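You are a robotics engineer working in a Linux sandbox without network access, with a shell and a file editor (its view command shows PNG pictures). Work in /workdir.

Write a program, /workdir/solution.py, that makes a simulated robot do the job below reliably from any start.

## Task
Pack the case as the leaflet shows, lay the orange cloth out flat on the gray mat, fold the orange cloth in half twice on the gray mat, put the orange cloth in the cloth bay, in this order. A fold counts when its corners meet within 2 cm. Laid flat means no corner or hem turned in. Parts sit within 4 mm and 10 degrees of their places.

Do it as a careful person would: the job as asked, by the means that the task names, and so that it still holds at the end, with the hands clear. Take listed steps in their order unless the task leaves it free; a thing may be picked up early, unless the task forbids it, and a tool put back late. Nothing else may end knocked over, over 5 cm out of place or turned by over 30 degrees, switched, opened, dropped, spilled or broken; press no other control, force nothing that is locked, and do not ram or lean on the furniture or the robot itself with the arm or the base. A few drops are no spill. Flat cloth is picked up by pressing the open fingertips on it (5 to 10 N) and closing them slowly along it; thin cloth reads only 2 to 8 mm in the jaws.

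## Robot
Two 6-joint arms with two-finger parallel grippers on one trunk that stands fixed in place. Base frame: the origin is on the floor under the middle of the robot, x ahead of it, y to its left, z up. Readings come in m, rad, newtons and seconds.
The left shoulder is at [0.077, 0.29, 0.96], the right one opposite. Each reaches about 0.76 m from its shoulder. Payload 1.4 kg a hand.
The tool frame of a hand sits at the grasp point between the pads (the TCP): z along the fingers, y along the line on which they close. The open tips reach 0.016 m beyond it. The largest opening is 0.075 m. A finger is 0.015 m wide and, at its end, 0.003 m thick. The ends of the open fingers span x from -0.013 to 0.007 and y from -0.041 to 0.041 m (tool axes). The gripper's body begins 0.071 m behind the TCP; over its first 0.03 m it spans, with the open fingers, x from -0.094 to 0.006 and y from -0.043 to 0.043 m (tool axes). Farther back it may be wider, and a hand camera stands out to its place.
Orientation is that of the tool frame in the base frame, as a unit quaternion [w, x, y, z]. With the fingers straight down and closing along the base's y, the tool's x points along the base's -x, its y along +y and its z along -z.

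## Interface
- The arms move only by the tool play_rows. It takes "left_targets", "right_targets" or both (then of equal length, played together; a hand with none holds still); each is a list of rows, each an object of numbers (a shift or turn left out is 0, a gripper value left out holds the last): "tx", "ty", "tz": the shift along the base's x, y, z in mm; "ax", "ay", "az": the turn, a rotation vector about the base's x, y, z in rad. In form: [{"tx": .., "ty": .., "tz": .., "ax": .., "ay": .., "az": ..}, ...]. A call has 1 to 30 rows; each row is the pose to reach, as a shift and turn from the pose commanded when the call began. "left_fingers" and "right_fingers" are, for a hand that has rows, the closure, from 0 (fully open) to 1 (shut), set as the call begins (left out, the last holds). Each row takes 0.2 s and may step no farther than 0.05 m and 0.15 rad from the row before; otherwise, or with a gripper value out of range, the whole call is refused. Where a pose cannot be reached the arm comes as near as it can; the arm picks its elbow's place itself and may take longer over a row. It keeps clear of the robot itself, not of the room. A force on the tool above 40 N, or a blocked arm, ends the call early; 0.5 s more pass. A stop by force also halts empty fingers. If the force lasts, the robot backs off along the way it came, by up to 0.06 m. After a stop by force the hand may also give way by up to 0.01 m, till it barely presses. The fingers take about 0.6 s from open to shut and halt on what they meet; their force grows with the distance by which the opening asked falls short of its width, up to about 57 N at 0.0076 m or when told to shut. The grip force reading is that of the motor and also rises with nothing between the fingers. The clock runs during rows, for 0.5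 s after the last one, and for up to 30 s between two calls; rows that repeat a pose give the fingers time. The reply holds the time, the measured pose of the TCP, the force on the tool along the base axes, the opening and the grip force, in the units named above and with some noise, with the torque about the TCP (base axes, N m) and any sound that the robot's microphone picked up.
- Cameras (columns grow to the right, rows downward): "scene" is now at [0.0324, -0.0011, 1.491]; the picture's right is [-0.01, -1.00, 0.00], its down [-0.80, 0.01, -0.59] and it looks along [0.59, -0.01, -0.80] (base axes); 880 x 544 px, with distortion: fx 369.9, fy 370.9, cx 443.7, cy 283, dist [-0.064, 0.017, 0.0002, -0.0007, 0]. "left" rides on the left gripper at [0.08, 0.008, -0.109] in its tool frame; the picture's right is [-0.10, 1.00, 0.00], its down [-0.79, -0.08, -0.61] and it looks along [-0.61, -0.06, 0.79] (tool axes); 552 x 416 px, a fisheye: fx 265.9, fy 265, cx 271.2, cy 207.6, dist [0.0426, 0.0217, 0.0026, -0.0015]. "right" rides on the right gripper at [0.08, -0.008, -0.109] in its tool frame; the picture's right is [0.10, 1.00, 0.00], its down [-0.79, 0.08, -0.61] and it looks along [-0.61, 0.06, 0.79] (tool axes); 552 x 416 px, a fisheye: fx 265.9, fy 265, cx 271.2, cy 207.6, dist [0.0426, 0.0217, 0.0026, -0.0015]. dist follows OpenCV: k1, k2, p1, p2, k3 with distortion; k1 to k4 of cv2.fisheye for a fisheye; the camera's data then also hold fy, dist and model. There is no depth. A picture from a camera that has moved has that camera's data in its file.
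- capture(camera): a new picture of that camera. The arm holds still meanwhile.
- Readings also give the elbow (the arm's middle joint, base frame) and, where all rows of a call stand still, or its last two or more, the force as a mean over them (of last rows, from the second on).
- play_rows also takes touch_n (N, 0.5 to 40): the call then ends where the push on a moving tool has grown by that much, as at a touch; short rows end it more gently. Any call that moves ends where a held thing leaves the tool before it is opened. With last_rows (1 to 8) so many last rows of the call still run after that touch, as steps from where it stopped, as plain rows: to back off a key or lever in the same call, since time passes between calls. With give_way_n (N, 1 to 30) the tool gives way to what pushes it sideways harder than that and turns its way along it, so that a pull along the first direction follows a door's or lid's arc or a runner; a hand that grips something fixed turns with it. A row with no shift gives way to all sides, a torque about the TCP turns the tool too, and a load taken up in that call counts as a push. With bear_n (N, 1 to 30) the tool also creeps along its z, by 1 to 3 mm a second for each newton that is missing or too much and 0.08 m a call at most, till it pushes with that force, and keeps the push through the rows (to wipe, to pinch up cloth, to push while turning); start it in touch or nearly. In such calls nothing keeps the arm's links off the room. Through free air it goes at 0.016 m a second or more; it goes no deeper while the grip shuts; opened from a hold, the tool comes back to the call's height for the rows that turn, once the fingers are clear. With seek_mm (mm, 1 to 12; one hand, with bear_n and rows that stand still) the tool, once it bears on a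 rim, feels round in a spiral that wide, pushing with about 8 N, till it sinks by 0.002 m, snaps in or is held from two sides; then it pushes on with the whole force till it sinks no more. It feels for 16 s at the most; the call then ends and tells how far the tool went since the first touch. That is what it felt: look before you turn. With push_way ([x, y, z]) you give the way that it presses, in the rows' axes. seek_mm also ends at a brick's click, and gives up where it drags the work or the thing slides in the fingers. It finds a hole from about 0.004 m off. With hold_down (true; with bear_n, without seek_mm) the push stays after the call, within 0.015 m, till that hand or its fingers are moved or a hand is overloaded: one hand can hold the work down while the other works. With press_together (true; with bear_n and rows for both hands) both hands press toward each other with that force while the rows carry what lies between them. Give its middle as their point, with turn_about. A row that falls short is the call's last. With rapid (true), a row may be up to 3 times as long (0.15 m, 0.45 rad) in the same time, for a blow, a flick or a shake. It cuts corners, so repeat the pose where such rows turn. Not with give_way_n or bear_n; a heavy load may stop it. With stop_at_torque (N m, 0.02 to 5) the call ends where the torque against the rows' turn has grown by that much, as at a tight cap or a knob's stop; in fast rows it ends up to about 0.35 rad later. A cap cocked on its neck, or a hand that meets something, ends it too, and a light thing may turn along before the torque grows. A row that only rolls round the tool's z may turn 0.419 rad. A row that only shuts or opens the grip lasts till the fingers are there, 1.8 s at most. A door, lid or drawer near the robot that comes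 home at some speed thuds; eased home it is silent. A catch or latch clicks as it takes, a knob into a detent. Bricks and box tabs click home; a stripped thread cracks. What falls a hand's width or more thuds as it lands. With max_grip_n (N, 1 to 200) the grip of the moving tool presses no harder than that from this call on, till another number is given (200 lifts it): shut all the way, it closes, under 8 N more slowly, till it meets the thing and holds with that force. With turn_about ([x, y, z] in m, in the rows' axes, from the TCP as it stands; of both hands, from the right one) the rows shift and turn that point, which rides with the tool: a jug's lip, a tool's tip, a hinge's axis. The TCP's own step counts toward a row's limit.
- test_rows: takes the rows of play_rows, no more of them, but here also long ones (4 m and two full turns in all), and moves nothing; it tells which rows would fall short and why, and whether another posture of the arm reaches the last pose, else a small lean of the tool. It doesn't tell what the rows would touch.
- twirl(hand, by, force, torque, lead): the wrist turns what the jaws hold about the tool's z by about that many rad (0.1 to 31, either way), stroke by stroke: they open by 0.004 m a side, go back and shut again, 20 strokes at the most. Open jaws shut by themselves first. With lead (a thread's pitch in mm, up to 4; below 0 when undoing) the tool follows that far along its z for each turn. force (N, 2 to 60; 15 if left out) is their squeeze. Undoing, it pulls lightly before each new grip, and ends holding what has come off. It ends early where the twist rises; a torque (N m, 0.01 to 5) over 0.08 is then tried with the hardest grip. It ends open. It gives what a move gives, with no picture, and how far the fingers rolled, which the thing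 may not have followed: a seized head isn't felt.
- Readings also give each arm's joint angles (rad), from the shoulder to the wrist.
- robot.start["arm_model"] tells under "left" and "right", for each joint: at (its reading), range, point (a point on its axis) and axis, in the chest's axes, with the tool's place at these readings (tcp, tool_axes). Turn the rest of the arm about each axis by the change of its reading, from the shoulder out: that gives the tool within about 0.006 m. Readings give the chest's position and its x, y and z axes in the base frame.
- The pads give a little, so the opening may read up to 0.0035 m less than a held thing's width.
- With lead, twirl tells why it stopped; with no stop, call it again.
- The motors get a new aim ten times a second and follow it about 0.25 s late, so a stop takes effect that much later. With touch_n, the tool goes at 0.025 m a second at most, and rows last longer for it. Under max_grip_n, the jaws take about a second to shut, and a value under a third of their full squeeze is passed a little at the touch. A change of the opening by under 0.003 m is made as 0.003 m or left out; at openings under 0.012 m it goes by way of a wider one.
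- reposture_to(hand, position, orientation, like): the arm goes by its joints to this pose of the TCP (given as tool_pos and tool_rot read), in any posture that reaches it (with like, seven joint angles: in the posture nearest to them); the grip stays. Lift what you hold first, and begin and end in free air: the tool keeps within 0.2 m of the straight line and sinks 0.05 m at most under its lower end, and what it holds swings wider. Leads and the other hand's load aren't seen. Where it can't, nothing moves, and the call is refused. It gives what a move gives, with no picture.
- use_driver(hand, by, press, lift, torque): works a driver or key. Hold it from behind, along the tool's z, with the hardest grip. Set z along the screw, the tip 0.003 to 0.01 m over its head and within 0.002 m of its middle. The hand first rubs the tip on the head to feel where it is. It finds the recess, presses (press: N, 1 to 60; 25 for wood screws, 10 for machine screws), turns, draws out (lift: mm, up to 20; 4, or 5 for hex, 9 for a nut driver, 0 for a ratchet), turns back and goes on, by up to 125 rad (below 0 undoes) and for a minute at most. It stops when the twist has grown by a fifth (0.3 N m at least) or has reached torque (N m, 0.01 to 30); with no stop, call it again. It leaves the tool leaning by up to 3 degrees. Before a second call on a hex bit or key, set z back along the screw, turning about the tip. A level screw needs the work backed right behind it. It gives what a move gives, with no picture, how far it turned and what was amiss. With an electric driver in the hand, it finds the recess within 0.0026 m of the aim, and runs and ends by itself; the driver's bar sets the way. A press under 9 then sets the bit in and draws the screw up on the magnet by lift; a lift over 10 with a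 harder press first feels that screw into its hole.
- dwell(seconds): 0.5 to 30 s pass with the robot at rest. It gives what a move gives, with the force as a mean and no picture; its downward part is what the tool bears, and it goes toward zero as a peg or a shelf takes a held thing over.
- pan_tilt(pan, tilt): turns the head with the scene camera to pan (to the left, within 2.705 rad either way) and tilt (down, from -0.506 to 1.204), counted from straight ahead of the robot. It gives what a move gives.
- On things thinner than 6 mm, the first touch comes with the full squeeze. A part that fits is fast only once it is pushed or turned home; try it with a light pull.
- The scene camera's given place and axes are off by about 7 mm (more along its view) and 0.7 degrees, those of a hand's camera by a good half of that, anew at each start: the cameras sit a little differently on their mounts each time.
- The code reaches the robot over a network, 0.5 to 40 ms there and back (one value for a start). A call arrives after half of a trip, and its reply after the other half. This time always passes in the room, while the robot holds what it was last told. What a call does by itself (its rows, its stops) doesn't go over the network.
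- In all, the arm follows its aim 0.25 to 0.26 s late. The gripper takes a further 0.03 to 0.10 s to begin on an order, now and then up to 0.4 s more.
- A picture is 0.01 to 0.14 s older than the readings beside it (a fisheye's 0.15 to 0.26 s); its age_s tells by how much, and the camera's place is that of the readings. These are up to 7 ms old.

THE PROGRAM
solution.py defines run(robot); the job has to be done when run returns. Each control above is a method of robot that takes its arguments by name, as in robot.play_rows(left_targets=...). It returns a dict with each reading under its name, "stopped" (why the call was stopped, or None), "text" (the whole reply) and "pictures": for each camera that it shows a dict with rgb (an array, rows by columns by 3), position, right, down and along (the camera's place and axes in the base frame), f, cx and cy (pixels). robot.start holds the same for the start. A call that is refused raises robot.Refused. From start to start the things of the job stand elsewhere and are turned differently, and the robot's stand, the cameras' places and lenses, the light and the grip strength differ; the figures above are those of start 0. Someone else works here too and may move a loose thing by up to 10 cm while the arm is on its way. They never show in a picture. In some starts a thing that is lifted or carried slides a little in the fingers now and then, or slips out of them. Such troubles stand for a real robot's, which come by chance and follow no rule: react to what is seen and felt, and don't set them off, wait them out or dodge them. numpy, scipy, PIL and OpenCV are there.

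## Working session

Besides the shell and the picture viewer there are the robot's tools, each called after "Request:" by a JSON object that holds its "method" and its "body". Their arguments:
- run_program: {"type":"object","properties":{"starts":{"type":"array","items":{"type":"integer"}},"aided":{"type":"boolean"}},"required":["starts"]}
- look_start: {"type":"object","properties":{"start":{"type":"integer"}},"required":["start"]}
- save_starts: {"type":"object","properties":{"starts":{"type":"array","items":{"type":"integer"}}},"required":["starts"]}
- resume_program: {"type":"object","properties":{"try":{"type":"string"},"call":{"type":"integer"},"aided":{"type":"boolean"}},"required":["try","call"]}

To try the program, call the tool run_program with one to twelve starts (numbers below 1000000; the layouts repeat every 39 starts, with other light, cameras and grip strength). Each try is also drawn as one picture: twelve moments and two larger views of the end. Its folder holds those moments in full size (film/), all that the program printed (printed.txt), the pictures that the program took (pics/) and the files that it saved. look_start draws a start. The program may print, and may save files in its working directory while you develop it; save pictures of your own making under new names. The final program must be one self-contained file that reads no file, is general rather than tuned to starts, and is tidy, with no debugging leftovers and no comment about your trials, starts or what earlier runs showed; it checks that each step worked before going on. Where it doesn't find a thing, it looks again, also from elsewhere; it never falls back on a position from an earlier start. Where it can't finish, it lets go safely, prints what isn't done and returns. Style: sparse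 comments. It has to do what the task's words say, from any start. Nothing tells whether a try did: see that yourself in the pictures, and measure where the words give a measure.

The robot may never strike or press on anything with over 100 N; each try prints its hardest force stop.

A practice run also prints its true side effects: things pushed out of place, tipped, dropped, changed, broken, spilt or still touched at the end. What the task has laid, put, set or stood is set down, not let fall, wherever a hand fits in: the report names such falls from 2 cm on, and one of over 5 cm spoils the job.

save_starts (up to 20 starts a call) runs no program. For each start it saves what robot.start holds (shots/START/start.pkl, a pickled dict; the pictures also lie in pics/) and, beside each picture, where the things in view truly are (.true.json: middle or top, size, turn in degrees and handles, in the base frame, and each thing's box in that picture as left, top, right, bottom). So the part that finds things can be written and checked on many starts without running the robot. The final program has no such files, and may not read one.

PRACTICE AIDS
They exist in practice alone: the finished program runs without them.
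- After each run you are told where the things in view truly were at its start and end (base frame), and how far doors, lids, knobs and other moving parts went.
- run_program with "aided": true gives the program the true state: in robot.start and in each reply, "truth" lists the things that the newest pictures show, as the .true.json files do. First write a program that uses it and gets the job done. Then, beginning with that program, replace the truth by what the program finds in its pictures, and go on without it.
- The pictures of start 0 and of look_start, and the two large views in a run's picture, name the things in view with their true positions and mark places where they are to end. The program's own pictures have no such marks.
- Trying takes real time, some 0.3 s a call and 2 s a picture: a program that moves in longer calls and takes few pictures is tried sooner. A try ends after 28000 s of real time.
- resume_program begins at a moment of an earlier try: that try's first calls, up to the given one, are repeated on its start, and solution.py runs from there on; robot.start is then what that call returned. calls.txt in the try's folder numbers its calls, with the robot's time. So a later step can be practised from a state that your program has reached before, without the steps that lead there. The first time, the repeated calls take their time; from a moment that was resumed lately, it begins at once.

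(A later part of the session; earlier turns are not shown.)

```bash
cd /workdir && cat src/g_pack.py
```

```text
POCKET_DEPTH = 0.0173
# The leaflet's steps: part, its place in the case, its turn there, the height at which it starts to go in.
LEAFLET = [
    [("splicing roll", (*SHORT_PEG[:2], FOAM_Z), 0.0, SHORT_PEG[2]),
     ("red leader roll", (*TALL_PEG[:2], FOAM_Z), 0.0, TALL_PEG[2]),
     ("splicing block", (*SLOT, FOAM_Z - POCKET_DEPTH), np.pi / 2, FOAM_Z)],
    [("oil bottle", (*POCKETS["oil bottle"][:2], FOAM_Z - POCKET_DEPTH), 0.0, FOAM_Z),
     ("head brush", (*POCKETS["head brush"][:2], FOAM_Z - POCKET_DEPTH), 0.0, FOAM_Z),
     ("green leader roll", (*TALL_PEG[:2], FOAM_Z + 0.016), 0.0, TALL_PEG[2])],
    [("swab tube", (*POCKETS["swab tube"][:2], FOAM_Z - POCKET_DEPTH), 0.0, FOAM_Z),
     ("cleaner bottle", (*POCKETS["cleaner bottle"][:2], FOAM_Z - POCKET_DEPTH), 0.0, FOAM_Z)]]
SURE, LET_GO = 0.72, 0.002
# Where to aim beside a part's place, try after try, in mm along the tool's x and y.
TRIES = ((0, 0), (0, 0), (-1.3, 0), (1.3, 0), (-2.6, 0), (2.6, 0), (0, 1.2), (0, -1.2))


class Part:
    def __init__(self, name, place, turn, mouth):
        self.name, self.shape, self.place, self.mouth = name, SHAPES[name], pose(place, rot_z(turn)), mouth
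        self.T, self.packed = None, False

    @property
    def centre(self):
        return apply(self.T, self.shape.height / 2 * UP)

    @property
    def upright(self):
        return self.T[2, 2] > 0.8

    def body(self, T=None):
        return apply(self.T if T is None else T, self.shape.hull)


class Setback(Exception):
    """An attempt that failed and can be made again."""


class Packer:
    """Packs the parts into the case with the right arm."""

    def __init__(self, rig):
        self.rig, self.arm, self.site = rig, rig.right, rig.site
        self.steps = [[Part(*row) for row in step] for step in LEAFLET]
        self.parts = [part for step in self.steps for part in step]
        self.held, self.load, self.outline = None, None, None

    def others(self, part=None):
        return [other for other in self.parts if other is not part and other.T is not None]

    def goal(self, part):
        return self.site.poses["case"] @ part.place

    def look(self, part=None, pressing=False):
        """A picture from the hand, with what stands before the given part marked as hiding it."""
        bodies = [other.body()[::4] for other in self.others(part)]
        own = [] if part is None else [part.body() if self.load is None else apply(self.arm.T, self.load)]
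        view = self.rig.look(self.arm, bodies + own, pressing)
        for body, behind in itertools.product(bodies, own):
            if norm(body.mean(0) - view.eye) < norm(behind.mean(0) - view.eye) and body[:, 2].max() > behind[:, 2].min():
                view.cover(body, 2)
        return view

    # Finding the parts

    def adopt(self, part, views, spots, floor=SURE):
        """Looks for the part at these spots; takes the best sighting that is sure and not inside another part."""
        taken = [other.centre for other in self.others(part)]
        for sighting in seek(views, self.site, part.shape, spots):
            if sighting.score > floor and all(norm(sighting.centre - centre) > 0.015 for centre in taken):
                part.T, part.packed = sighting.T, False
                log('found', part.name, sighting.centre, 'up', sighting.T[2, 2], sighting.colour, sighting.fit.share)  # DEV
                if isinstance(part.shape, Block):
                    self.find_groove(part, views)
                return True
        return False

    @staticmethod
    def find_groove(part, views):
        flipped = part.T @ pose(part.shape.height * UP, rot([np.pi, 0, 0]))
        this, other = (part.shape.grooved(views, T) for T in (part.T, flipped))
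        if (0.08 if this is None else this) < (0.08 if other is None else other):
            part.T = flipped

    def survey(self, views=None):
        """Finds the parts whose places are not known: beside the case first, then all over the table."""
        near = [(0.06, -0.21, 0.5), (-0.02, -0.25, -0.9), (-0.04, -0.26, 1.2), (-0.06, -0.17, -1.4)]
        wide = [(0.0, -0.02, 0.0), (-0.02, 0.05, 1.0), (0.05, -0.3, -1.4), (0.04, -0.12, 1.4)]
        for stops, spots in (([], table_spots(self.site)), (near, table_spots(self.site)),
                             (wide, np.vstack([table_spots(self.site), table_spots(self.site, (-0.2, 0.16), (-0.11, 0.5))]))):
            if stops or views:
                views = list(views or []) if stops is not near else []
                for x, y, yaw in stops:
                    self.travel(self.rig.hover(self.arm, apply(self.site.poses["case"], (x, y, 0.95)), yaw), OPEN)
                    views.append(self.look())
                if stops is wide:
                    self.rig.park([self.arm])
                    self.rig.face(apply(self.site.poses["case"], (0, -0.1, TABLE_Z)))
                    views.append(self.rig.scene())
                for part in self.parts:
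                    if part.T is None and not self.sits(part, views):
                        self.adopt(part, views, spots)
            if all(part.T is not None for part in self.parts):
                return

    def keep_track(self, view, part):
        """Forgets the places of the loose parts near this one that are no longer where they were."""
        for other in self.others():
            if not other.packed and norm(other.centre - part.centre) < 0.14:
                colour, sight = (float(v[0]) for v in likeness([view], self.site, other.shape, other.T))
                if sight > 0.8 and colour < 0.0:
                    seen = sight_near([view], self.site, other.shape, other.T)
                    log('not as before', other.name, colour, sight, seen.colour, seen.fit.share, (seen.centre - other.centre) * 1000)  # DEV
                    if seen.fit.share < 0.45 or norm(seen.centre - other.centre) > 0.005:
                        other.T = None

    def sits(self, part, views):
        """Whether the views show the part at its place."""
        goal = self.goal(part)
        seen = Sighting(views, self.site, part.shape, goal, spread(0.0012, 0.03), above=FOAM_Z)
        log('sits', part.name, gap(goal, seen.T) * 1000, seen.colour, seen.fit.share, seen.sight) if seen.score > 0 else 0  # DEV
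        if seen.score > 0.5:
            part.T, part.packed = goal, True
        return seen.score > 0.5

    # Moving

    def travel(self, T, opening=None, then=()):
        """Straight up over all the parts, across to above the pose, and down through it and any further poses."""
        arm, rig = self.arm, self.rig
        for height in CLEAR_Z + np.arange(0.0, 0.1, 0.02):
            start, end = (lifted(P, OPEN, self.load, height) for P in (arm.T, T))
            path = rig.line(arm, [start if arm.ease(start) > -0.06 else lifted(arm.T, OPEN, self.load)], 0.025)
            across = rig.swing(arm, end if arm.ease(end) > -0.06 else lifted(T, OPEN, self.load), start=path[-1])
            if all(norm(gap(P, lifted(P, OPEN, self.load, CLEAR_Z - 0.012))) < 1e-6 for P in map(arm.true_at, across)):
                break
        if opening is not None and opening > arm.width and norm(gap(arm.T, start)) > 0.01:
            self.checked(rig.play({arm: path}))
            path = []
        path += across + rig.line(arm, [T, *then], 0.02, across[-1])
        self.checked(rig.play({arm: path + path[-1:]}, opening))

    @staticmethod
    def checked(stopped):
        if stopped:
            raise Setback(stopped)

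    def plan(self, part, barred=(), aside=False):
        """A grasp and the tool's poses to pick and to place: in the case if it can be, else at a better spot."""
        shape, planner = part.shape, Planner(self.arm, Room(self.site, [p.body()[::3] for p in self.others(part)]))
        planner.barred = list(barred)
        spins = [pose(np.zeros(3), rot_z(angle)) for angle in shape.spins]

        def spots(axes):
            return [(T := self.standing(shape, spot, rot_z(yaw) @ axes),
                     cost + 4 * (norm(T[:2, 2]) - T[:2, 2] @ unit(self.arm.base[:2] - T[:2, 3])))
                    for spot, cost in self.free_spots(part) for yaw in np.arange(12) * np.pi / 6]

        if part.upright:
            ways = (shape, plain_grasps(shape), [part.T @ spin for spin in spins])
            home = [(shifted(self.goal(part), LET_GO * UP) @ spin, 0.0) for spin in spins]
            return (not aside and planner.carry(*ways, home)) or planner.carry(*ways, spots(np.eye(3)))
        overturned = part.T[2, 2] < -0.8
        lying = rot(np.cross(vec(0, 1, 0) if overturned else unit(part.T[2, :3] * (1, 1, 0)), UP) * np.pi / 2)
        ways = (shape, turning_grasps(shape, part.T), [part.T])
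        return ((not overturned and planner.carry(*ways, spots(np.eye(3)), 1.0))
                or planner.carry(*ways, spots(lying), 1.0))

    def standing(self, shape, spot, axes):
        T = pose(spot, axes) @ pose(-shape.height / 2 * UP)
        return shifted(T, (spot[2] - apply(T, shape.hull)[:, 2].min()) * UP)

    def free_spots(self, part):
        """A few level places with room around them, each with a cost."""
        spots = table_spots(self.site, (-0.14, 0.13), (-0.36, 0.07))[::7]
        ring = ring_edge(np.zeros(3), 0.045, ANY, 12)[:, :3]
        level = np.abs(self.site.floor(spots[:, None] + ring) - spots[:, 2:]).max(1) < 0.001
        spots = spots[level & (spots[:, 2] < FOAM_Z)]
        room = np.min([np.linalg.norm((spots - other.centre)[:, :2], axis=1) for other in self.others(part)], 0)
        costs = (20 * np.maximum(0.13 - room, 0) + 1.0 * self.site.within("case", spots, CASE_HALF)
                 + 6 * np.abs(np.linalg.norm((spots - self.arm.base)[:, :2], axis=1) - 0.35))
        order = np.argsort(costs + 100 * (room < 0.07))
        return [(spots[k], costs[k]) for k in order[apart(spots[order], 0.06, 3)]]

    def choose(self, part, aside=False):
        """A plan that the robot itself finds clear of its own body, or None."""
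        barred = []
        while len(barred) < 12 and (found := self.plan(part, barred, aside)):
            blocked = [T for T in found[2:] if not self.rig.reachable(
                self.arm, self.rig.swing(self.arm, lifted(T, OPEN)) + [self.arm.joints_for(T)[0]])]
            log('plan', part.name, found[0], [np.r_[T[:3, 3], np.arccos(-T[2, 2]), np.arctan2(-T[1, 0], -T[0, 0])].round(3).tolist() for T in found[2:]], 'blocked', len(blocked))  # DEV
            if not blocked:
                return (part, *found[1:])
            barred += blocked
        return None

    def next_move(self, part):
        """The plan for this part or, where it is hemmed in, for moving a neighbour aside."""
        for other in sorted(self.others(), key=lambda other: norm(other.centre - part.centre)):
            if not other.packed and norm(other.centre - part.centre) < 0.13:
                if move := self.choose(other, aside=other is not part):
                    return move
        part.T = None
        raise Setback("no grasp of the %s is in reach" % part.name)

    def pick(self, part, grasp, pick):
        arm, rig = self.arm, self.rig
        top = part.body()[:, 2].max()
        for height in (CLEAR_Z, top + 0.012):
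            high = lifted(pick, OPEN, z=height)
            if height < CLEAR_Z:
                self.checked(rig.move(arm, [high], 0.02, rest=1))
            else:
                self.travel(high, grasp.opening)
            view, known = self.look(part), len(self.others())
            self.keep_track(view, part)
            if len(self.others()) < known:
                raise Setback("a part was moved")
            seen = sight_near([view], self.site, part.shape, part.T)
            log('near', part.name, (seen.centre - part.centre) * 1000, seen.colour, seen.fit.share, seen.sight, view.located)  # DEV
            if seen.score > 0.55 and seen.sight > 0.4:
                T = aligned(seen.T, part.T, part.shape)
                part.T, pick = T, T @ inverse(part.T) @ pick
        self.checked(rig.line_up(arm, pick, 0.0014))
        rig.hold([arm], 0.0, 2)
        log('grip', arm.width, grasp.width, arm.squeeze, gap(pick, arm.T) * 1000)  # DEV
        if not -0.006 < arm.width - grasp.width < 0.004:
            self.let_go(part, grasp.opening)
            raise Setback("the %s was not gripped" % part.name)
        held = inverse(arm.T) @ part.T
        self.keep(part, shifted(held, (0, -apply(held, apply(grasp.T, PAD))[1], 0)))
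        self.anchor(part, self.look(part), part.T[2, 3])

    def keep(self, part, held):
        self.held, self.load = held, apply(held, part.shape.hull[::4])

    def anchor(self, part, view, z):
        """Learns how the part sits in the fingers, from a picture in which it rests at a known height."""
        T = view.tool @ self.held
        seen = Sighting([view], self.site, part.shape, shifted(T, (z - T[2, 3]) * UP),
                        spread((0.002, 0.002, 0.0002), (0.003, 0.003, 0.02)))
        log('anchor', part.name, gap(self.held, inverse(view.tool) @ seen.T) * 1000, seen.colour, seen.fit.share, view.located)  # DEV
        self.keep(part, inverse(view.tool) @ seen.T)
        self.trace(part, view)

    def trace(self, part, view):
        T = view.tool @ self.held
        self.outline = placed(traced(view, part.shape.edges(T, view)), inverse(T))

    def watch(self, part, grasp, pressing=False):
        """Looks whether the part has slid in the fingers since; returns the view."""
        if self.arm.width < grasp.width - 0.007:
            self.let_go(part, OPEN)
            raise Setback("the %s slipped out" % part.name)
        view = self.look(part, pressing)
        if len(self.outline) < 14:
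            self.trace(part, view)
        T, axes = view.tool @ self.held, np.kron(np.eye(2), view.tool[:3, :3])
        cov = axes @ spread((0.006, 0.0005, 0.007), (0.01, 0.15, 0.02)) @ axes.T

        def edges_of(P, _):
            return placed(self.outline, P)

        still = Fit([view], edges_of, T, 1e-6 * cov, (2,))
        log('   still', still.share, len(self.outline), view.located)  # DEV
        if still.share < 0.6 and still.expected > 12:
            slid = Fit([view], edges_of, search_pose([view], edges_of, T, cov), cov, (4, 3, 2), T, 0.3)
            log('   slid?', slid.share, gap(self.held, inverse(view.tool) @ slid.T) * 1000)  # DEV
            if slid.share > max(still.share + 0.25, 0.55):
                self.keep(part, inverse(view.tool) @ slid.T)
        return view

    def let_go(self, part, opening):
        self.rig.hold([self.arm], opening, 2)
        self.load, part.T = None, None
        self.rig.move(self.arm, [shifted(self.arm.T, 0.015 * UP)], 0.008, free=False)
        self.rig.move(self.arm, [lifted(self.arm.T, opening)], 0.025)

    def tool_for(self, part, T, z):
        """The tool's pose that holds the part at this pose, raised or lowered to this height."""
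        T = aligned(T, self.arm.T @ self.held, part.shape)
        return shifted(T, (z - T[2, 3]) * UP) @ inverse(self.held)

    def sink(self, depth, rock=0.0):
        """Goes straight on down, rocking the part about its middle if asked."""
        arm = self.arm
        low, pivot = shifted(arm.true_at(arm.aimed), -depth * UP), pose(arm.at - 0.025 * UP)
        turns = [(rock * np.cos(a), rock * np.sin(a), 0) for a in np.arange(9) * np.pi / 2] if rock else []
        self.checked(self.rig.move(arm, [low] + [pivot @ pose(np.zeros(3), rot(turn)) @ inverse(pivot) @ low
                                                 for turn in turns] + [low], 0.004, rest=1, free=False))

    def enter(self, part, grasp, goal, may_anchor):
        """One try at the mouth of the part's place; tells whether the part went in."""
        arm, rig = self.arm, self.rig
        for _ in range(2):
            self.checked(rig.line_up(arm, self.tool_for(part, goal, part.mouth + 0.003), 0.0009))
            self.watch(part, grasp)
            miss = gap(arm.T, self.tool_for(part, goal, part.mouth + 0.003))
            log('miss', miss * 1000)  # DEV
            if norm(miss[:2]) < 0.001:
                break
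        self.sink(0.01 - miss[2])
        log('pushed', gap(arm.T, self.tool_for(part, goal, part.mouth - 0.007)) * 1000, arm.force)  # DEV
        if (arm.T @ self.held)[2, 3] < part.mouth - 0.0055:
            return True
        view = self.watch(part, grasp, pressing=True)
        depth = part.mouth - (view.tool @ self.held)[2, 3]
        log('depth', depth * 1000, gap(view.tool, self.tool_for(part, goal, part.mouth)) * 1000)  # DEV
        if depth < 0.0035 and view.located and may_anchor:
            self.anchor(part, view, part.mouth)
        return depth >= 0.0035

    def seat(self, part, grasp, goal):
        """Lowers the entered part to the bottom; tells whether it got there."""
        arm = self.arm
        self.sink((arm.true_at(arm.aimed) @ self.held)[2, 3] - goal[2, 3])
        for rock in (0.0, 0.03, 0.06):
            if rock:
                self.sink(0.003, rock)
            height = (self.watch(part, grasp, pressing=True).tool @ self.held)[2, 3] - goal[2, 3]
            log('down', height * 1000, ((arm.T @ self.held)[2, 3] - goal[2, 3]) * 1000, arm.force)  # DEV
            if height < 0.003:
                return True
        return False

    def insert(self, part, grasp, goal):
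        arm = self.arm
        self.travel(shifted(goal, (part.mouth + 0.014 - goal[2, 3]) * UP) @ inverse(self.held))
        self.watch(part, grasp)
        for k, (x, y) in enumerate(TRIES):
            aim = shifted(goal, (x * unit(np.cross(arm.T[:3, 1], UP)) + y * arm.T[:3, 1]) / 1000)
            if self.enter(part, grasp, aim, k == 0) and self.seat(part, grasp, goal):
                self.let_go(part, grasp.letting_go)
                if not self.sits(part, [self.look()]):
                    raise Setback("the %s is not at its place" % part.name)
                return
            self.checked(self.rig.move(arm, [self.tool_for(part, aim, part.mouth + 0.008)], 0.008, free=False))
        raise Setback("the %s does not go in" % part.name)

    def set_down(self, part, grasp, T):
        self.travel(shifted(T, 0.016 * UP) @ inverse(self.held))
        self.watch(part, grasp)
        self.checked(self.rig.line_up(self.arm, self.tool_for(part, T, T[2, 3] + 0.003), 0.002))
        self.sink((self.arm.T @ self.held)[2, 3] - T[2, 3] + 0.001)
        self.let_go(part, grasp.opening)
        part.T = T

    def carry(self, part, grasp, pick, place):
        """Takes the part to its place in the case or to another spot; after a setback, back to where it stood."""
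        part.T = pick @ inverse(grasp.T)
        self.pick(part, grasp, pick)
        target, origin = place @ inverse(grasp.T), self.arm.T @ self.held
        try:
            if norm((target - self.goal(part))[:3, 3]) < 2 * LET_GO:
                self.insert(part, grasp, shifted(target, -LET_GO * UP))
            else:
                self.set_down(part, grasp, target)
        finally:
            if self.load is not None:
                self.set_down(part, grasp, origin)

    def pack(self, part):
        for _ in range(9):
            try:
                if any(other.T is None for other in self.parts):
                    self.survey()
                if part.packed:
                    return
                if part.T is None:
                    raise Unfinished("the %s was not found" % part.name)
                self.carry(*self.next_move(part))
            except Setback as setback:
                log('SETBACK', setback)  # DEV
                print("Trying again:", setback)
                if self.load is not None:
                    raise Unfinished("a part could not be set down") from setback
        if not part.packed:
            raise Unfinished("the %s is not packed" % part.name)


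def aligned(T, like, shape):
    """The pose T of a part, spun about its own axis, if it is round, to lie as near as it can to another."""
    if isinstance(shape, Block):
        return T
    own = T[:3, :3].T @ like[:3, :3]
    return T @ pose(np.zeros(3), rot_z(np.arctan2(own[1, 0] - own[0, 1], own[0, 0] + own[1, 1])))
```

```bash
cd /workdir && for r in 027 024; do echo "=== $r"; ls runs/${r}_start7; sed -n '/^def experiment/,$p' runs/${r}_start7/solution.py 2>/dev/null | head -120; done
```

```text
=== 027
calls.txt
cp_f1.pkl
cp_f2.pkl
film
film.png
log.txt
pics
printed.txt
rec.pkl
solution.py
views.pkl
def experiment(robot):
    rig,_=restore(robot,'/workdir/runs/017_start7/cp_s4.pkl'); F=Folder(rig); L,R=rig.left,rig.right
    o=F.survey(); trues(F,o); fl,fr,nr,nl=quad(o)
    grips={L:grip(fl,fr),R:grip(fr,fl)}; ends={L:grip(nl,nr),R:grip(nr,nl)}
    for a,g in grips.items(): g.point=g.point+(0.022-0.015-FROM_HEM)*g.into+0.002*g.along
    H=Handling(F.room,{a:arc(g.point,ends[a].point+(0.024-FROM_HEM)*ends[a].into+0.002*ends[a].along,0.105) for a,g in grips.items()},{a:g.closing for a,g in grips.items()},slack=0.3)
    shut(F,H); shots(F,'pinched'); F.carry(H,range(1,8),0.03); shots(F,'arrived',H.arms)
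    iron(F,H,{a:g.into for a,g in grips.items()},{a:-0.014*g.along for a,g in grips.items()},0.028); F.withdraw(H)
    o=F.survey(); trues(F,o); checkpoint('f1',rig)
    fl,fr,nr,nl=quad(o); into=-unit(fr.point+nr.point-fl.point-nl.point); J=0.034
    p=(fr.point*0.3+nr.point*0.7)+(J/2-0.006)*into; q=(fl.point*0.29+nl.point*0.71)-(0.033+J/2)*into
    H=Handling(F.room,{L:arc(p,q,0.1,0.008)},{L:heading_of(into)},opening=J,slack=0.15); rolled(H,L,into,0.04)
    plough(F,H,{L:into},{L:J/2},3); shots(F,'pinched',H.arms); F.carry(H,range(1,8),0.02); shots(F,'arrived',H.arms)
    sweep(F,H,{L:into},0.02,0.04,0.0)
    o=F.survey(); trues(F,o); checkpoint('f2',rig)
=== 024
calls.txt
cp_f1.pkl
cp_f2.pkl
film
film.png
log.txt
pics
printed.txt
rec.pkl
solution.py
views.pkl
def experiment(robot):
    rig,_=restore(robot,'/workdir/runs/017_start7/cp_s4.pkl'); F=Folder(rig); L,R=rig.left,rig.right
    o=F.survey(); trues(F,o); fl,fr,nr,nl=quad(o)
    grips={L:grip(fl,fr),R:grip(fr,fl)}; ends={L:grip(nl,nr),R:grip(nr,nl)}
    for a,g in grips.items(): g.point=g.point+(0.022-0.015-FROM_HEM)*g.into+0.012*g.along
    H=Handling(F.room,{a:arc(g.point,ends[a].point+(0.024-FROM_HEM)*ends[a].into+0.012*ends[a].along,0.105) for a,g in grips.items()},{a:g.closing for a,g in grips.items()},slack=0.3)
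    shut(F,H); shots(F,'pinched'); F.carry(H,range(1,8),0.03); shots(F,'arrived')
    sweep(F,H,{a:g.into for a,g in grips.items()},0.02,0.035,-0.001)
    o=F.survey(); trues(F,o); checkpoint('f1',rig)
    fl,fr,nr,nl=quad(o); into=-unit(fr.point+nr.point-fl.point-nl.point); J=0.03
    p=(fr.point*0.44+nr.point*0.56)+(J/2-0.004)*into; q=(fl.point*0.42+nl.point*0.58)-(0.034+J/2)*into
    H=Handling(F.room,{R:arc(p,q,0.1,0.008)},{R:heading_of(into)},opening=J,slack=0.15); rolled(H,R,into,0.04)
    plough(F,H,{R:into},{R:J/2},3); shots(F,'pinched',H.arms); F.carry(H,range(1,8),0.02); shots(F,'arrived',H.arms)
    sweep(F,H,{R:into},0.02,0.04,0.0)
    o=F.survey(); trues(F,o); checkpoint('f2',rig)
    fl,fr,nr,nl=quad(o); into=-unit(fr.point+nr.point-fl.point-nl.point); J=0.044
    p=(fr.point*0.42+nr.point*0.58)+(J/2-0.004)*into; bay=apply(rig.site.poses['case'],vec(*BAY,BAY_Z)[:3])
    end=bay+vec(-0.008,-0.036,0); start=bay+vec(-0.008,0.07,0)
    route=rising(p,vec(*start[:2],BAY_Z+0.16))[:4]; route[2][2]=TABLE_Z+0.07; route[3]=p+(start-p)*(0.35,0.35,0)+0.13*UP
    route=np.array(route+[start+0.135*UP]+trailing(start,end,0.11)[1:])-J/2*into*np.r_[0,np.ones(11)][:,None]
    route[-1][2]+=0.003
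    H=Handling(F.room,{R:route},{R:heading_of(into)},opening=J,slack=0.15); rolled(H,R,into,0.07)
    plough(F,H,{R:into},{R:J/2},4); shots(F,'pinched',H.arms); F.carry(H,range(1,5),0.02,0); shots(F,'top',H.arms); F.carry(H,range(5,12),0.02); shots(F,'arrived',H.arms)
    for k in (1,2): rig.play({R:[pressing(R,H.pose(R,-1,-into*0.011*k-0.005*UP),3)]},J*k/2,free=False)
    shots(F,'opened',H.arms); rig.play(rig.lines(H.poses([-1],0.08*UP-0.02*into),rest=1)); shots(F,'up',H.arms); rig.park([R]); shots(F,'end')
```

```bash
cd /workdir && sed -n '/^PICS=/,/^def experiment/p' runs/027_start7/solution.py | head -100; echo ------; grep -n "^def \|^class " runs/027_start7/solution.py | tail -30; cat runs/027_start7/log.txt | cut -c1-220
```

```text
PICS=0
PICS=0
PRESS=3.0
def trues(F,o):
    own=F.truth[0]; true={}
    log('area',o.area,[(((c.point-F.mat)*1000).astype(int)[:2].tolist(),round(np.degrees(c.angle)),round(float(c.flaw),1)) for c in o.corners],'sides',np.linalg.norm(own-np.roll(own,1,0),axis=1),np.linalg.norm(own[:2]-own[2:],axis=1))
    for k in range(4):
        c=min(o.corners,key=lambda c:norm((c.point-own[k])[:2]))
        if norm((c.point-own[k])[:2])<0.012: true[k]=c
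    log('true',list(true)); return true
def grip(c,other):
    return max((Grip(c,h) for h in (0,1)),key=lambda g:g.along@(other.point-c.point))
def quad(o):
    """far left, far right, near right, near left"""
    return [max(o.corners,key=lambda c:c.point@vec(x,y,0)) for x,y in ((1,1),(1,-1),(-1,-1),(-1,1))]
class G:
    def __init__(s,p,into): s.point=p; s.into=into; s.closing=heading_of(into)
def shots(F,note,arms=()):
    F.rig.scene(); true_cloth(F.rig,note)
    for a in arms: F.rig.robot.capture(camera=a.name)
def slide(F,H,k,way,newtons):
    F.rig.play({arm:[pressing(arm,H.pose(arm,k,share*way-0.004*UP),newtons) for share in np.r_[np.linspace(0,1,6),1]] for arm in H.arms},free=False)
    for a in H.arms: log('  slid',a.name,(apply(a.T,NIB)-H.routes[a][k])*1000,a.force)
RUN=int(os.path.basename(os.getcwd())[:3]) if START>=0 else 0
def shut(F,H,newtons=7.0,slow=False):
    rig=F.rig; F.press(H,newtons)
    for a in H.arms: rig.robot.capture(camera=a.name)
    rig.hold(H.arms,0.0,1,**({'max_grip_n':7} if slow else {}))
    if slow: rig.hold(H.arms,0.0,1,max_grip_n=200)
    rig.play(rig.lines(H.poses([0],0.001*UP),rest=1),free=False)
    for a in H.arms: log('  shut',a.name,a.width,a.squeeze)
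def hands(F,arms):
    for a in arms: F.rig.robot.capture(camera=a.name)
def rolled(H,arm,into,roll):
    """outer finger lower"""
    T=H.pose(arm,0); s=np.sign(T[:3,1]@into)
    for sg in (1,-1):
        A=H.angles[arm][0]+(0,0,sg*roll); R=nib_poses(vec(0,0,0),A)[0][:3,:3]
        if (s*R[2,1])*np.sign(roll)>0 or roll==0: H.angles[arm][0]=A; return
def plough(F,H,into,run,steps,newtons=7.0):
    rig=F.rig; J=H.opening; F.press(H,newtons); hands(F,H.arms)
    for k in range(1,steps+1):
        rig.play({a:[pressing(a,H.pose(a,0,into[a]*run[a]*k/steps-0.002*UP),newtons)] for a in H.arms},J*(1-k/steps),free=False)
        if k==steps//2: hands(F,H.arms)
    for a in H.arms: H.routes[a]=H.routes[a]+into[a]*run[a]
    rig.play(rig.lines(H.poses([0],0.001*UP),rest=1),free=False)
    for a in H.arms: log('  shut',a.name,a.width,a.squeeze)
def sweep(F,H,outs,opening,run,lift):
    rig=F.rig; rig.hold(H.arms,opening,1); shots(F,'opened',H.arms)
    rig.play(rig.lines({a:[H.pose(a,-1,lift*UP+s*run*outs[a]) for s in (0.2,0.6,1)] for a in H.arms},0.01,1),free=False); shots(F,'swept',H.arms)
    for a in H.arms: H.routes[a]=H.routes[a]+run*outs[a]
    F.withdraw(H)
def arc(p,q,height,end=0.005):
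    runs=vec(0,0.08,0.24,0.42,0.58,0.74,0.9,1); hs=vec(0,0.25,0.62,0.94,1,0.72,0.3,0)
    return p+np.outer(runs,q-p)+np.outer(hs*height+end*runs,UP)
def iron(F,H,outs,aparts,run,lift=0.001,newtons=2.5):
    rig=F.rig; rig.hold(H.arms,0.02,1); shots(F,'opened')
    rig.play(rig.lines({a:[H.pose(a,-1,lift*UP+s*run*outs[a]) for s in (0.5,1)] for a in H.arms},0.01,1),free=False); shots(F,'swept',H.arms)
    low={a:run*outs[a]+(TABLE_Z-H.routes[a][-1][2])*UP for a in H.arms}
    rig.play({a:[pressing(a,H.pose(a,-1,low[a]+s*aparts[a]),n) for s,n in ((0,0),(0,newtons),(0,newtons),(0.5,newtons),(1,newtons),(1,newtons))] for a in H.arms},free=False); shots(F,'ironed',H.arms)
    for a in H.arms: log('  slid',a.name,(apply(a.T,NIB)-H.routes[a][-1])*1000,a.force)
    for a in H.arms: H.routes[a]=H.routes[a]+run*outs[a]+aparts[a]*0.6
    rig.play(rig.lines(H.poses([-1],0.03*UP),0.015,1),free=False); shots(F,'raised',H.arms)
def experiment(robot):
------
1958:def orange_in(view, site, xs, ys, z):
1966:class Outline:
2002:def trailing(start, end, length):
2008:def rising(point, top):
2015:class Grip:
2025:class Folder:
2171:def log(*a):
2173:class Tap:
2187:def checkpoint(name,rig,**extra):
2192:def restore(robot,path):
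2200:def _keep(rig,v):
2204:def run(robot):
2211:def pack_views(views): return [{k:v for k,v in w.__dict__.items() if k not in ('_tones','shades')} for w in views]
2212:def unpack_views(ds):
2218:def quick(robot):
2227:def true_cloth(rig,note=''):
2238:def trues(F,o):
2245:def grip(c,other):
2247:def quad(o):
2250:class G:
2252:def shots(F,note,arms=()):
2255:def slide(F,H,k,way,newtons):
2259:def shut(F,H,newtons=7.0,slow=False):
2266:def hands(F,arms):
2268:def rolled(H,arm,into,roll):
2274:def plough(F,H,into,run,steps,newtons=7.0):
2282:def sweep(F,H,outs,opening,run,lift):
2287:def arc(p,q,height,end=0.005):
2290:def iron(F,H,outs,aparts,run,lift=0.001,newtons=2.5):
2298:def experiment(robot):
[89 0s]  TRUE open 0.9800 top 0.7450 corners [[118, 160, 1], [114, -104, 1], [-149, -99, 1], [-148, 168, 1]]
[91 0s] area 0.0688 [([-147, -101], 84, 0.5), ([114, -103], 87, 0.6), ([115, 160], 87, 0.3), ([-149, 166], 87, 0.6)] sides [0.2661 0.264  0.263  0.267 ] [0.372  0.3777]
[91 0s] true [0, 1, 2, 3]
[91 0s] pinch [('left', [108, 148], [1.55, 0.0, 0.0], [1.55, 0.0, 0.0], np.float64(0.0)), ('right', [108, -90], [1.55, 0.15, 0.0], [1.55, 0.15, 0.0], np.float64(0.0))] cost 0.1771
[97 181s]   pressed left miss [-0.8  0.3 -1.1  5.1  3.7  1. ] F [ 0.4 -0.2 10.8]
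[97 181s]   pressed right miss [-1.8  0.4 -2.6 -0.7  5.4 -5.4] F [ 3.1  1.7 11.1]
[101 183s]   shut left 0.0016 57.1000
[101 183s]   shut right 0.0017 57.1000
[102 183s] pinched TRUE open 0.9600 top 0.7560 corners [[105, 159, 1], [104, -101, 6], [-141, -100, 1], [-139, 167, 1]]
[103 187s]   carried left 0.0016 57.3000 miss [-0.8 -2.3 -1.3 -5.3  4.7 -2.5] F [1.1 1.5 2.2]
[103 187s]   carried right 0.0017 57.0000 miss [ 0.7 -1.7 -1.6  4.6  2.  -2.6] F [ 1.2 -0.3  1.3]
[104 187s] arrived TRUE open 0.4900 top 0.7540 corners [[-125, 168, 4], [-125, -99, 4], [-142, -100, 1], [-149, 167, 2]]
[108 188s] opened TRUE open 0.4900 top 0.7560 corners [[-126, 165, 16], [-120, -97, 16], [-142, -100, 1], [-149, 167, 1]]
[110 190s] swept TRUE open 0.5000 top 0.7520 corners [[-147, 166, 6], [-152, -97, 8], [-147, -98, 1], [-149, 167, 2]]
[114 192s] ironed TRUE open 0.5000 top 0.7520 corners [[-145, 173, 1], [-153, -97, 3], [-146, -100, 0], [-147, 171, 0]]
[116 192s]   slid left [-26.7928   9.0339  -1.4348] [ 3.1 -2.1  1.8]
[116 192s]   slid right [-28.4452  -3.889   -0.9078] [0.6 3.9 1.5]
[118 193s] raised TRUE open 0.4900 top 0.7520 corners [[-144, 170, 10], [-149, -96, 12], [-146, -98, 1], [-148, 170, 1]]
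[123 201s]  TRUE open 0.4900 top 0.7520 corners [[-144, 170, 10], [-149, -96, 12], [-146, -98, 1], [-148, 170, 1]]
[125 201s] area 0.0345 [([-144, -99], 91, 0.2), ([-16, -100], 88, 0.4), ([-19, 168], 87, 0.3), ([-149, 168], 88, 0.5)] sides [0.0098 0.2661 0.0116 0.268 ] [0.2682 0.2662]
[125 201s] true [0, 1, 2, 3]
[125 201s] checkpoint f1 call 125
[125 201s] pinch [('left', [-106, -89], [0.02, 0.0, -0.04], [0.02, 0.0, 0.0], np.float64(0.0))] cost 0.0000
[130 211s]   pressed left miss [ 0.5  1.4 -1.3  3.8 -3.7 -0.9] F [ 1.7 -0.7 10.4]
[136 215s]   shut left 0.0029 13.9000
[137 215s] pinched TRUE open 0.4500 top 0.7650 corners [[-150, 155, 10], [-128, -90, 25], [-132, -94, 1], [-151, 158, 2]]
[139 219s]   carried left 0.0029 15.0000 miss [  1.4   0.5  -0.3   5.  -11.7  -3.3] F [-0.4 -0.6  1.8]
[140 219s] arrived TRUE open 0.2400 top 0.7750 corners [[-150, 163, 8], [-133, 129, 35], [-138, 123, 7], [-150, 165, 2]]
[143 220s] opened TRUE open 0.2400 top 0.7820 corners [[-151, 163, 7], [-137, 133, 42], [-136, 113, 18], [-150, 165, 2]]
[146 222s] swept TRUE open 0.2400 top 0.7740 corners [[-146, 200, 7], [-131, 203, 30], [-133, 154, 24], [-145, 202, 2]]
[150 228s]  TRUE open 0.2600 top 0.7630 corners [[-148, 200, 1], [-139, 219, 1], [-142, 213, 17], [-145, 202, 1]]
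[152 228s] area 0.0180 [([-172, 81], 92, 0.3), ([-40, 61], 88, 0.5), ([-21, 164], 158, 5.2), ([-28, 207], 82, 0.8), ([-138, 220], 83, 1.5)] sides [0.0036 0.021  0.0173 0.0196] [0.0215 0.018 ]
[152 228s] true [1, 2]
[152 228s] checkpoint f2 call 152
[152 228s] wall 286.3501
```

```bash
cd /workdir && cat src/f_plan.py | sed -n 1,90p; python3 - <<'E'
import json
d=json.load(open('/workdir/shots/7/pics/000_scene.true.json'))
for t in (d if isinstance(d,list) else d.get('things',d)):
    if 'cloth' in t['name'] or 'mat' in t['name']: print(t)
E
```

```text
PAD = vec(-0.002, 0.0, 0.009)
# A finger along tool z, from its root to its tip: z, how far it spans toward -x, its thickness.
FINGER_SIZE = np.array([[-0.078, -0.050, -0.012, TIP], [-0.094, -0.065, -0.030, -0.008], [0.028, 0.023, 0.0076, 0.003]])
CLEAR_Z = 0.86


def outside(*gaps):
    gaps = np.array(gaps)
    return np.linalg.norm(np.maximum(gaps, 0), axis=0) + np.minimum(gaps.max(0), 0)


def hand_gap(points, width):
    """Distances of points in the tool's frame from the fingers, the gripper's body, the wrist and the camera."""
    x, y, z = points.T
    span, thickness = (np.interp(z, FINGER_SIZE[0], size) for size in FINGER_SIZE[1:])
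    out = np.abs(y) - width / 2
    return np.min([outside(0.75 * (span - x), x - 0.006, -out, 0.9 * (out - thickness), z - TIP, -0.078 - z),
                   outside(-0.094 - x, x - 0.006, np.abs(y) - 0.05, z + 0.068, -0.135 - z),
                   outside(np.hypot(x + 0.044, y) - 0.04, z + 0.1, -0.26 - z),
                   np.sqrt((x - np.clip(x, 0, 0.086)) ** 2 + y ** 2 + (z + 0.116) ** 2) - 0.018], 0)


def hand_outline(width):
    """Points of the hand that could touch a floor, in the tool's frame."""
    z = np.linspace(-0.078, TIP, 12)
    span, thickness = (np.interp(z, FINGER_SIZE[0], size) for size in FINGER_SIZE[1:])
    fingers = [np.c_[x, side * (width / 2 + out), z] for x in (span, 0 * z + 0.006) for side in (-1, 1)
               for out in (0 * z, thickness)]
    camera = [(0.086 + 0.017 * np.sin(a), y, 0.017 * np.cos(a) - 0.116) for a in (0, 0.8, 1.6) for y in (-0.02, 0.02)]
    return np.vstack(fingers + [camera, list(itertools.product((-0.094,), (-0.04, 0.04), (-0.07, -0.135)))])


class Room:
    """What the hand has to keep clear of."""

    def __init__(self, site, bodies=()):
        self.site = site
        y, z = np.mgrid[-0.39:0.5:0.015, 0:0.27:0.015].reshape(2, -1)
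        keep = (y > -0.13) | ((y < -0.16) & (z < 0.13))
        leaflet_and_shirt = np.c_[np.where(y > -0.13, 0.18 + 0.36 * z, 0.2 + 0.5 * z), y, TABLE_Z + z][keep]
        pegs = [ring_edge(top, PEG_RADIUS, ANY, 12)[:, :3] for top in (TALL_PEG, SHORT_PEG)]
        stand = np.vstack([np.mgrid[0.04:0.166:0.0125, -0.44:0.441:0.011, 0.863:0.864].reshape(3, -1).T,
                           np.mgrid[0.165:0.166, -0.44:0.441:0.011, 0.815:0.86:0.012].reshape(3, -1).T])
        self.points = np.vstack([apply(site.poses["case"], np.vstack([leaflet_and_shirt, *pegs])), stand, *bodies])

    def clearance(self, T, width, near=None):
        """How far the hand at this pose stays from things, and how far above its least height over the floor."""
        points = self.points if near is None else near
        outline = hand_outline(width)
        low = apply(T, outline) - (0.0025 + 0.04 * np.maximum(-outline[:, 2:], 0)) * UP
        low = low[low[:, 2] < RIM_Z + 0.01]
        around = low + 0.003 * np.array([[[1, 1, 0]], [[1, -1, 0]], [[-1, 1, 0]], [[-1, -1, 0]]])
        return (np.min(hand_gap(apply(inverse(T), points), width), initial=0.05),
                np.min(low[:, 2] - self.site.floor(around), initial=0.01))

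    def over_case(self, T, width):
        """Whether the hand at this pose stays above the case and its board."""
        points = apply(T, hand_outline(width)) + 0.005 * np.array([[[1, 1, 0]], [[1, -1, 0]], [[-1, 1, 0]], [[-1, -1, 0]]])
        floor = self.site.floor(points)
        return not np.any((floor > BAY_Z * self.site.within("case", points, CASE_HALF)) & (floor > TABLE_Z)
                          & (points[..., 2] < floor + 0.004))

    def around(self, point, reach=0.2):
        return self.points[np.linalg.norm(self.points - point, axis=1) < reach]


def lifted(T, width, load=None, z=CLEAR_Z):
    """The pose straight above at which the hand and its load (points in the tool's frame) stay over this height."""
    points = hand_outline(width) if load is None else np.vstack([hand_outline(width), load])
    return shifted(T, max(0.0, z - apply(T, points)[:, 2].min()) * UP)


class Grasp:
    """A way to hold a part: the tool's pose in the part's frame."""

    def __init__(self, point, axes, width, cost=0.0):
        self.T, self.width, self.cost = pose(point, axes) @ pose(-PAD), width, cost
        self.opening = min(width + 0.02, OPEN)
        self.letting_go = min(width + 0.012, OPEN)


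def plain_grasps(shape):
    ways = [(0.0, 2 * shape.radius, 0.0)]
    if isinstance(shape, Block):
        ways.append((np.pi / 2, 2 * shape.half[0], 3.0))
    return [Grasp(height * UP, facing_down(yaw, lean), width, cost + 0.3 * k + 0.5 * (lean < 0))
            for yaw, width, cost in ways for k, height in enumerate(shape.holds)
            for lean in (0, 0.15, 0.3, 0.42, 0.55, -0.15, -0.3, -0.42, -0.55)]
{'name': 'orange cloth', 'centre': [0.414, 0.115, 0.757], 'corners': [[0.478, 0.009, 0.741], [0.421, 0.231, 0.762], [0.416, 0.23, 0.741], [0.404, -0.012, 0.76]], 'top_z': 0.791, 'own_corners': [[0.416, 0.23, 0.741], [0.421, 0.134, 0.741], [0.478, 0.009, 0.741], [0.332, 0.11, 0.741]], 'lies_open': 0.27, 'box': [280, 251, 386, 318]}
{'name': 'gray mat', 'top': [0.395, 0.04, 0.74], 'size': [0.4, 0.36], 'yaw': -90.0}
{'name': 'cloth bay', 'top': [0.458, -0.282, 0.753], 'size': [0.196, 0.176], 'yaw': -90.0}
```

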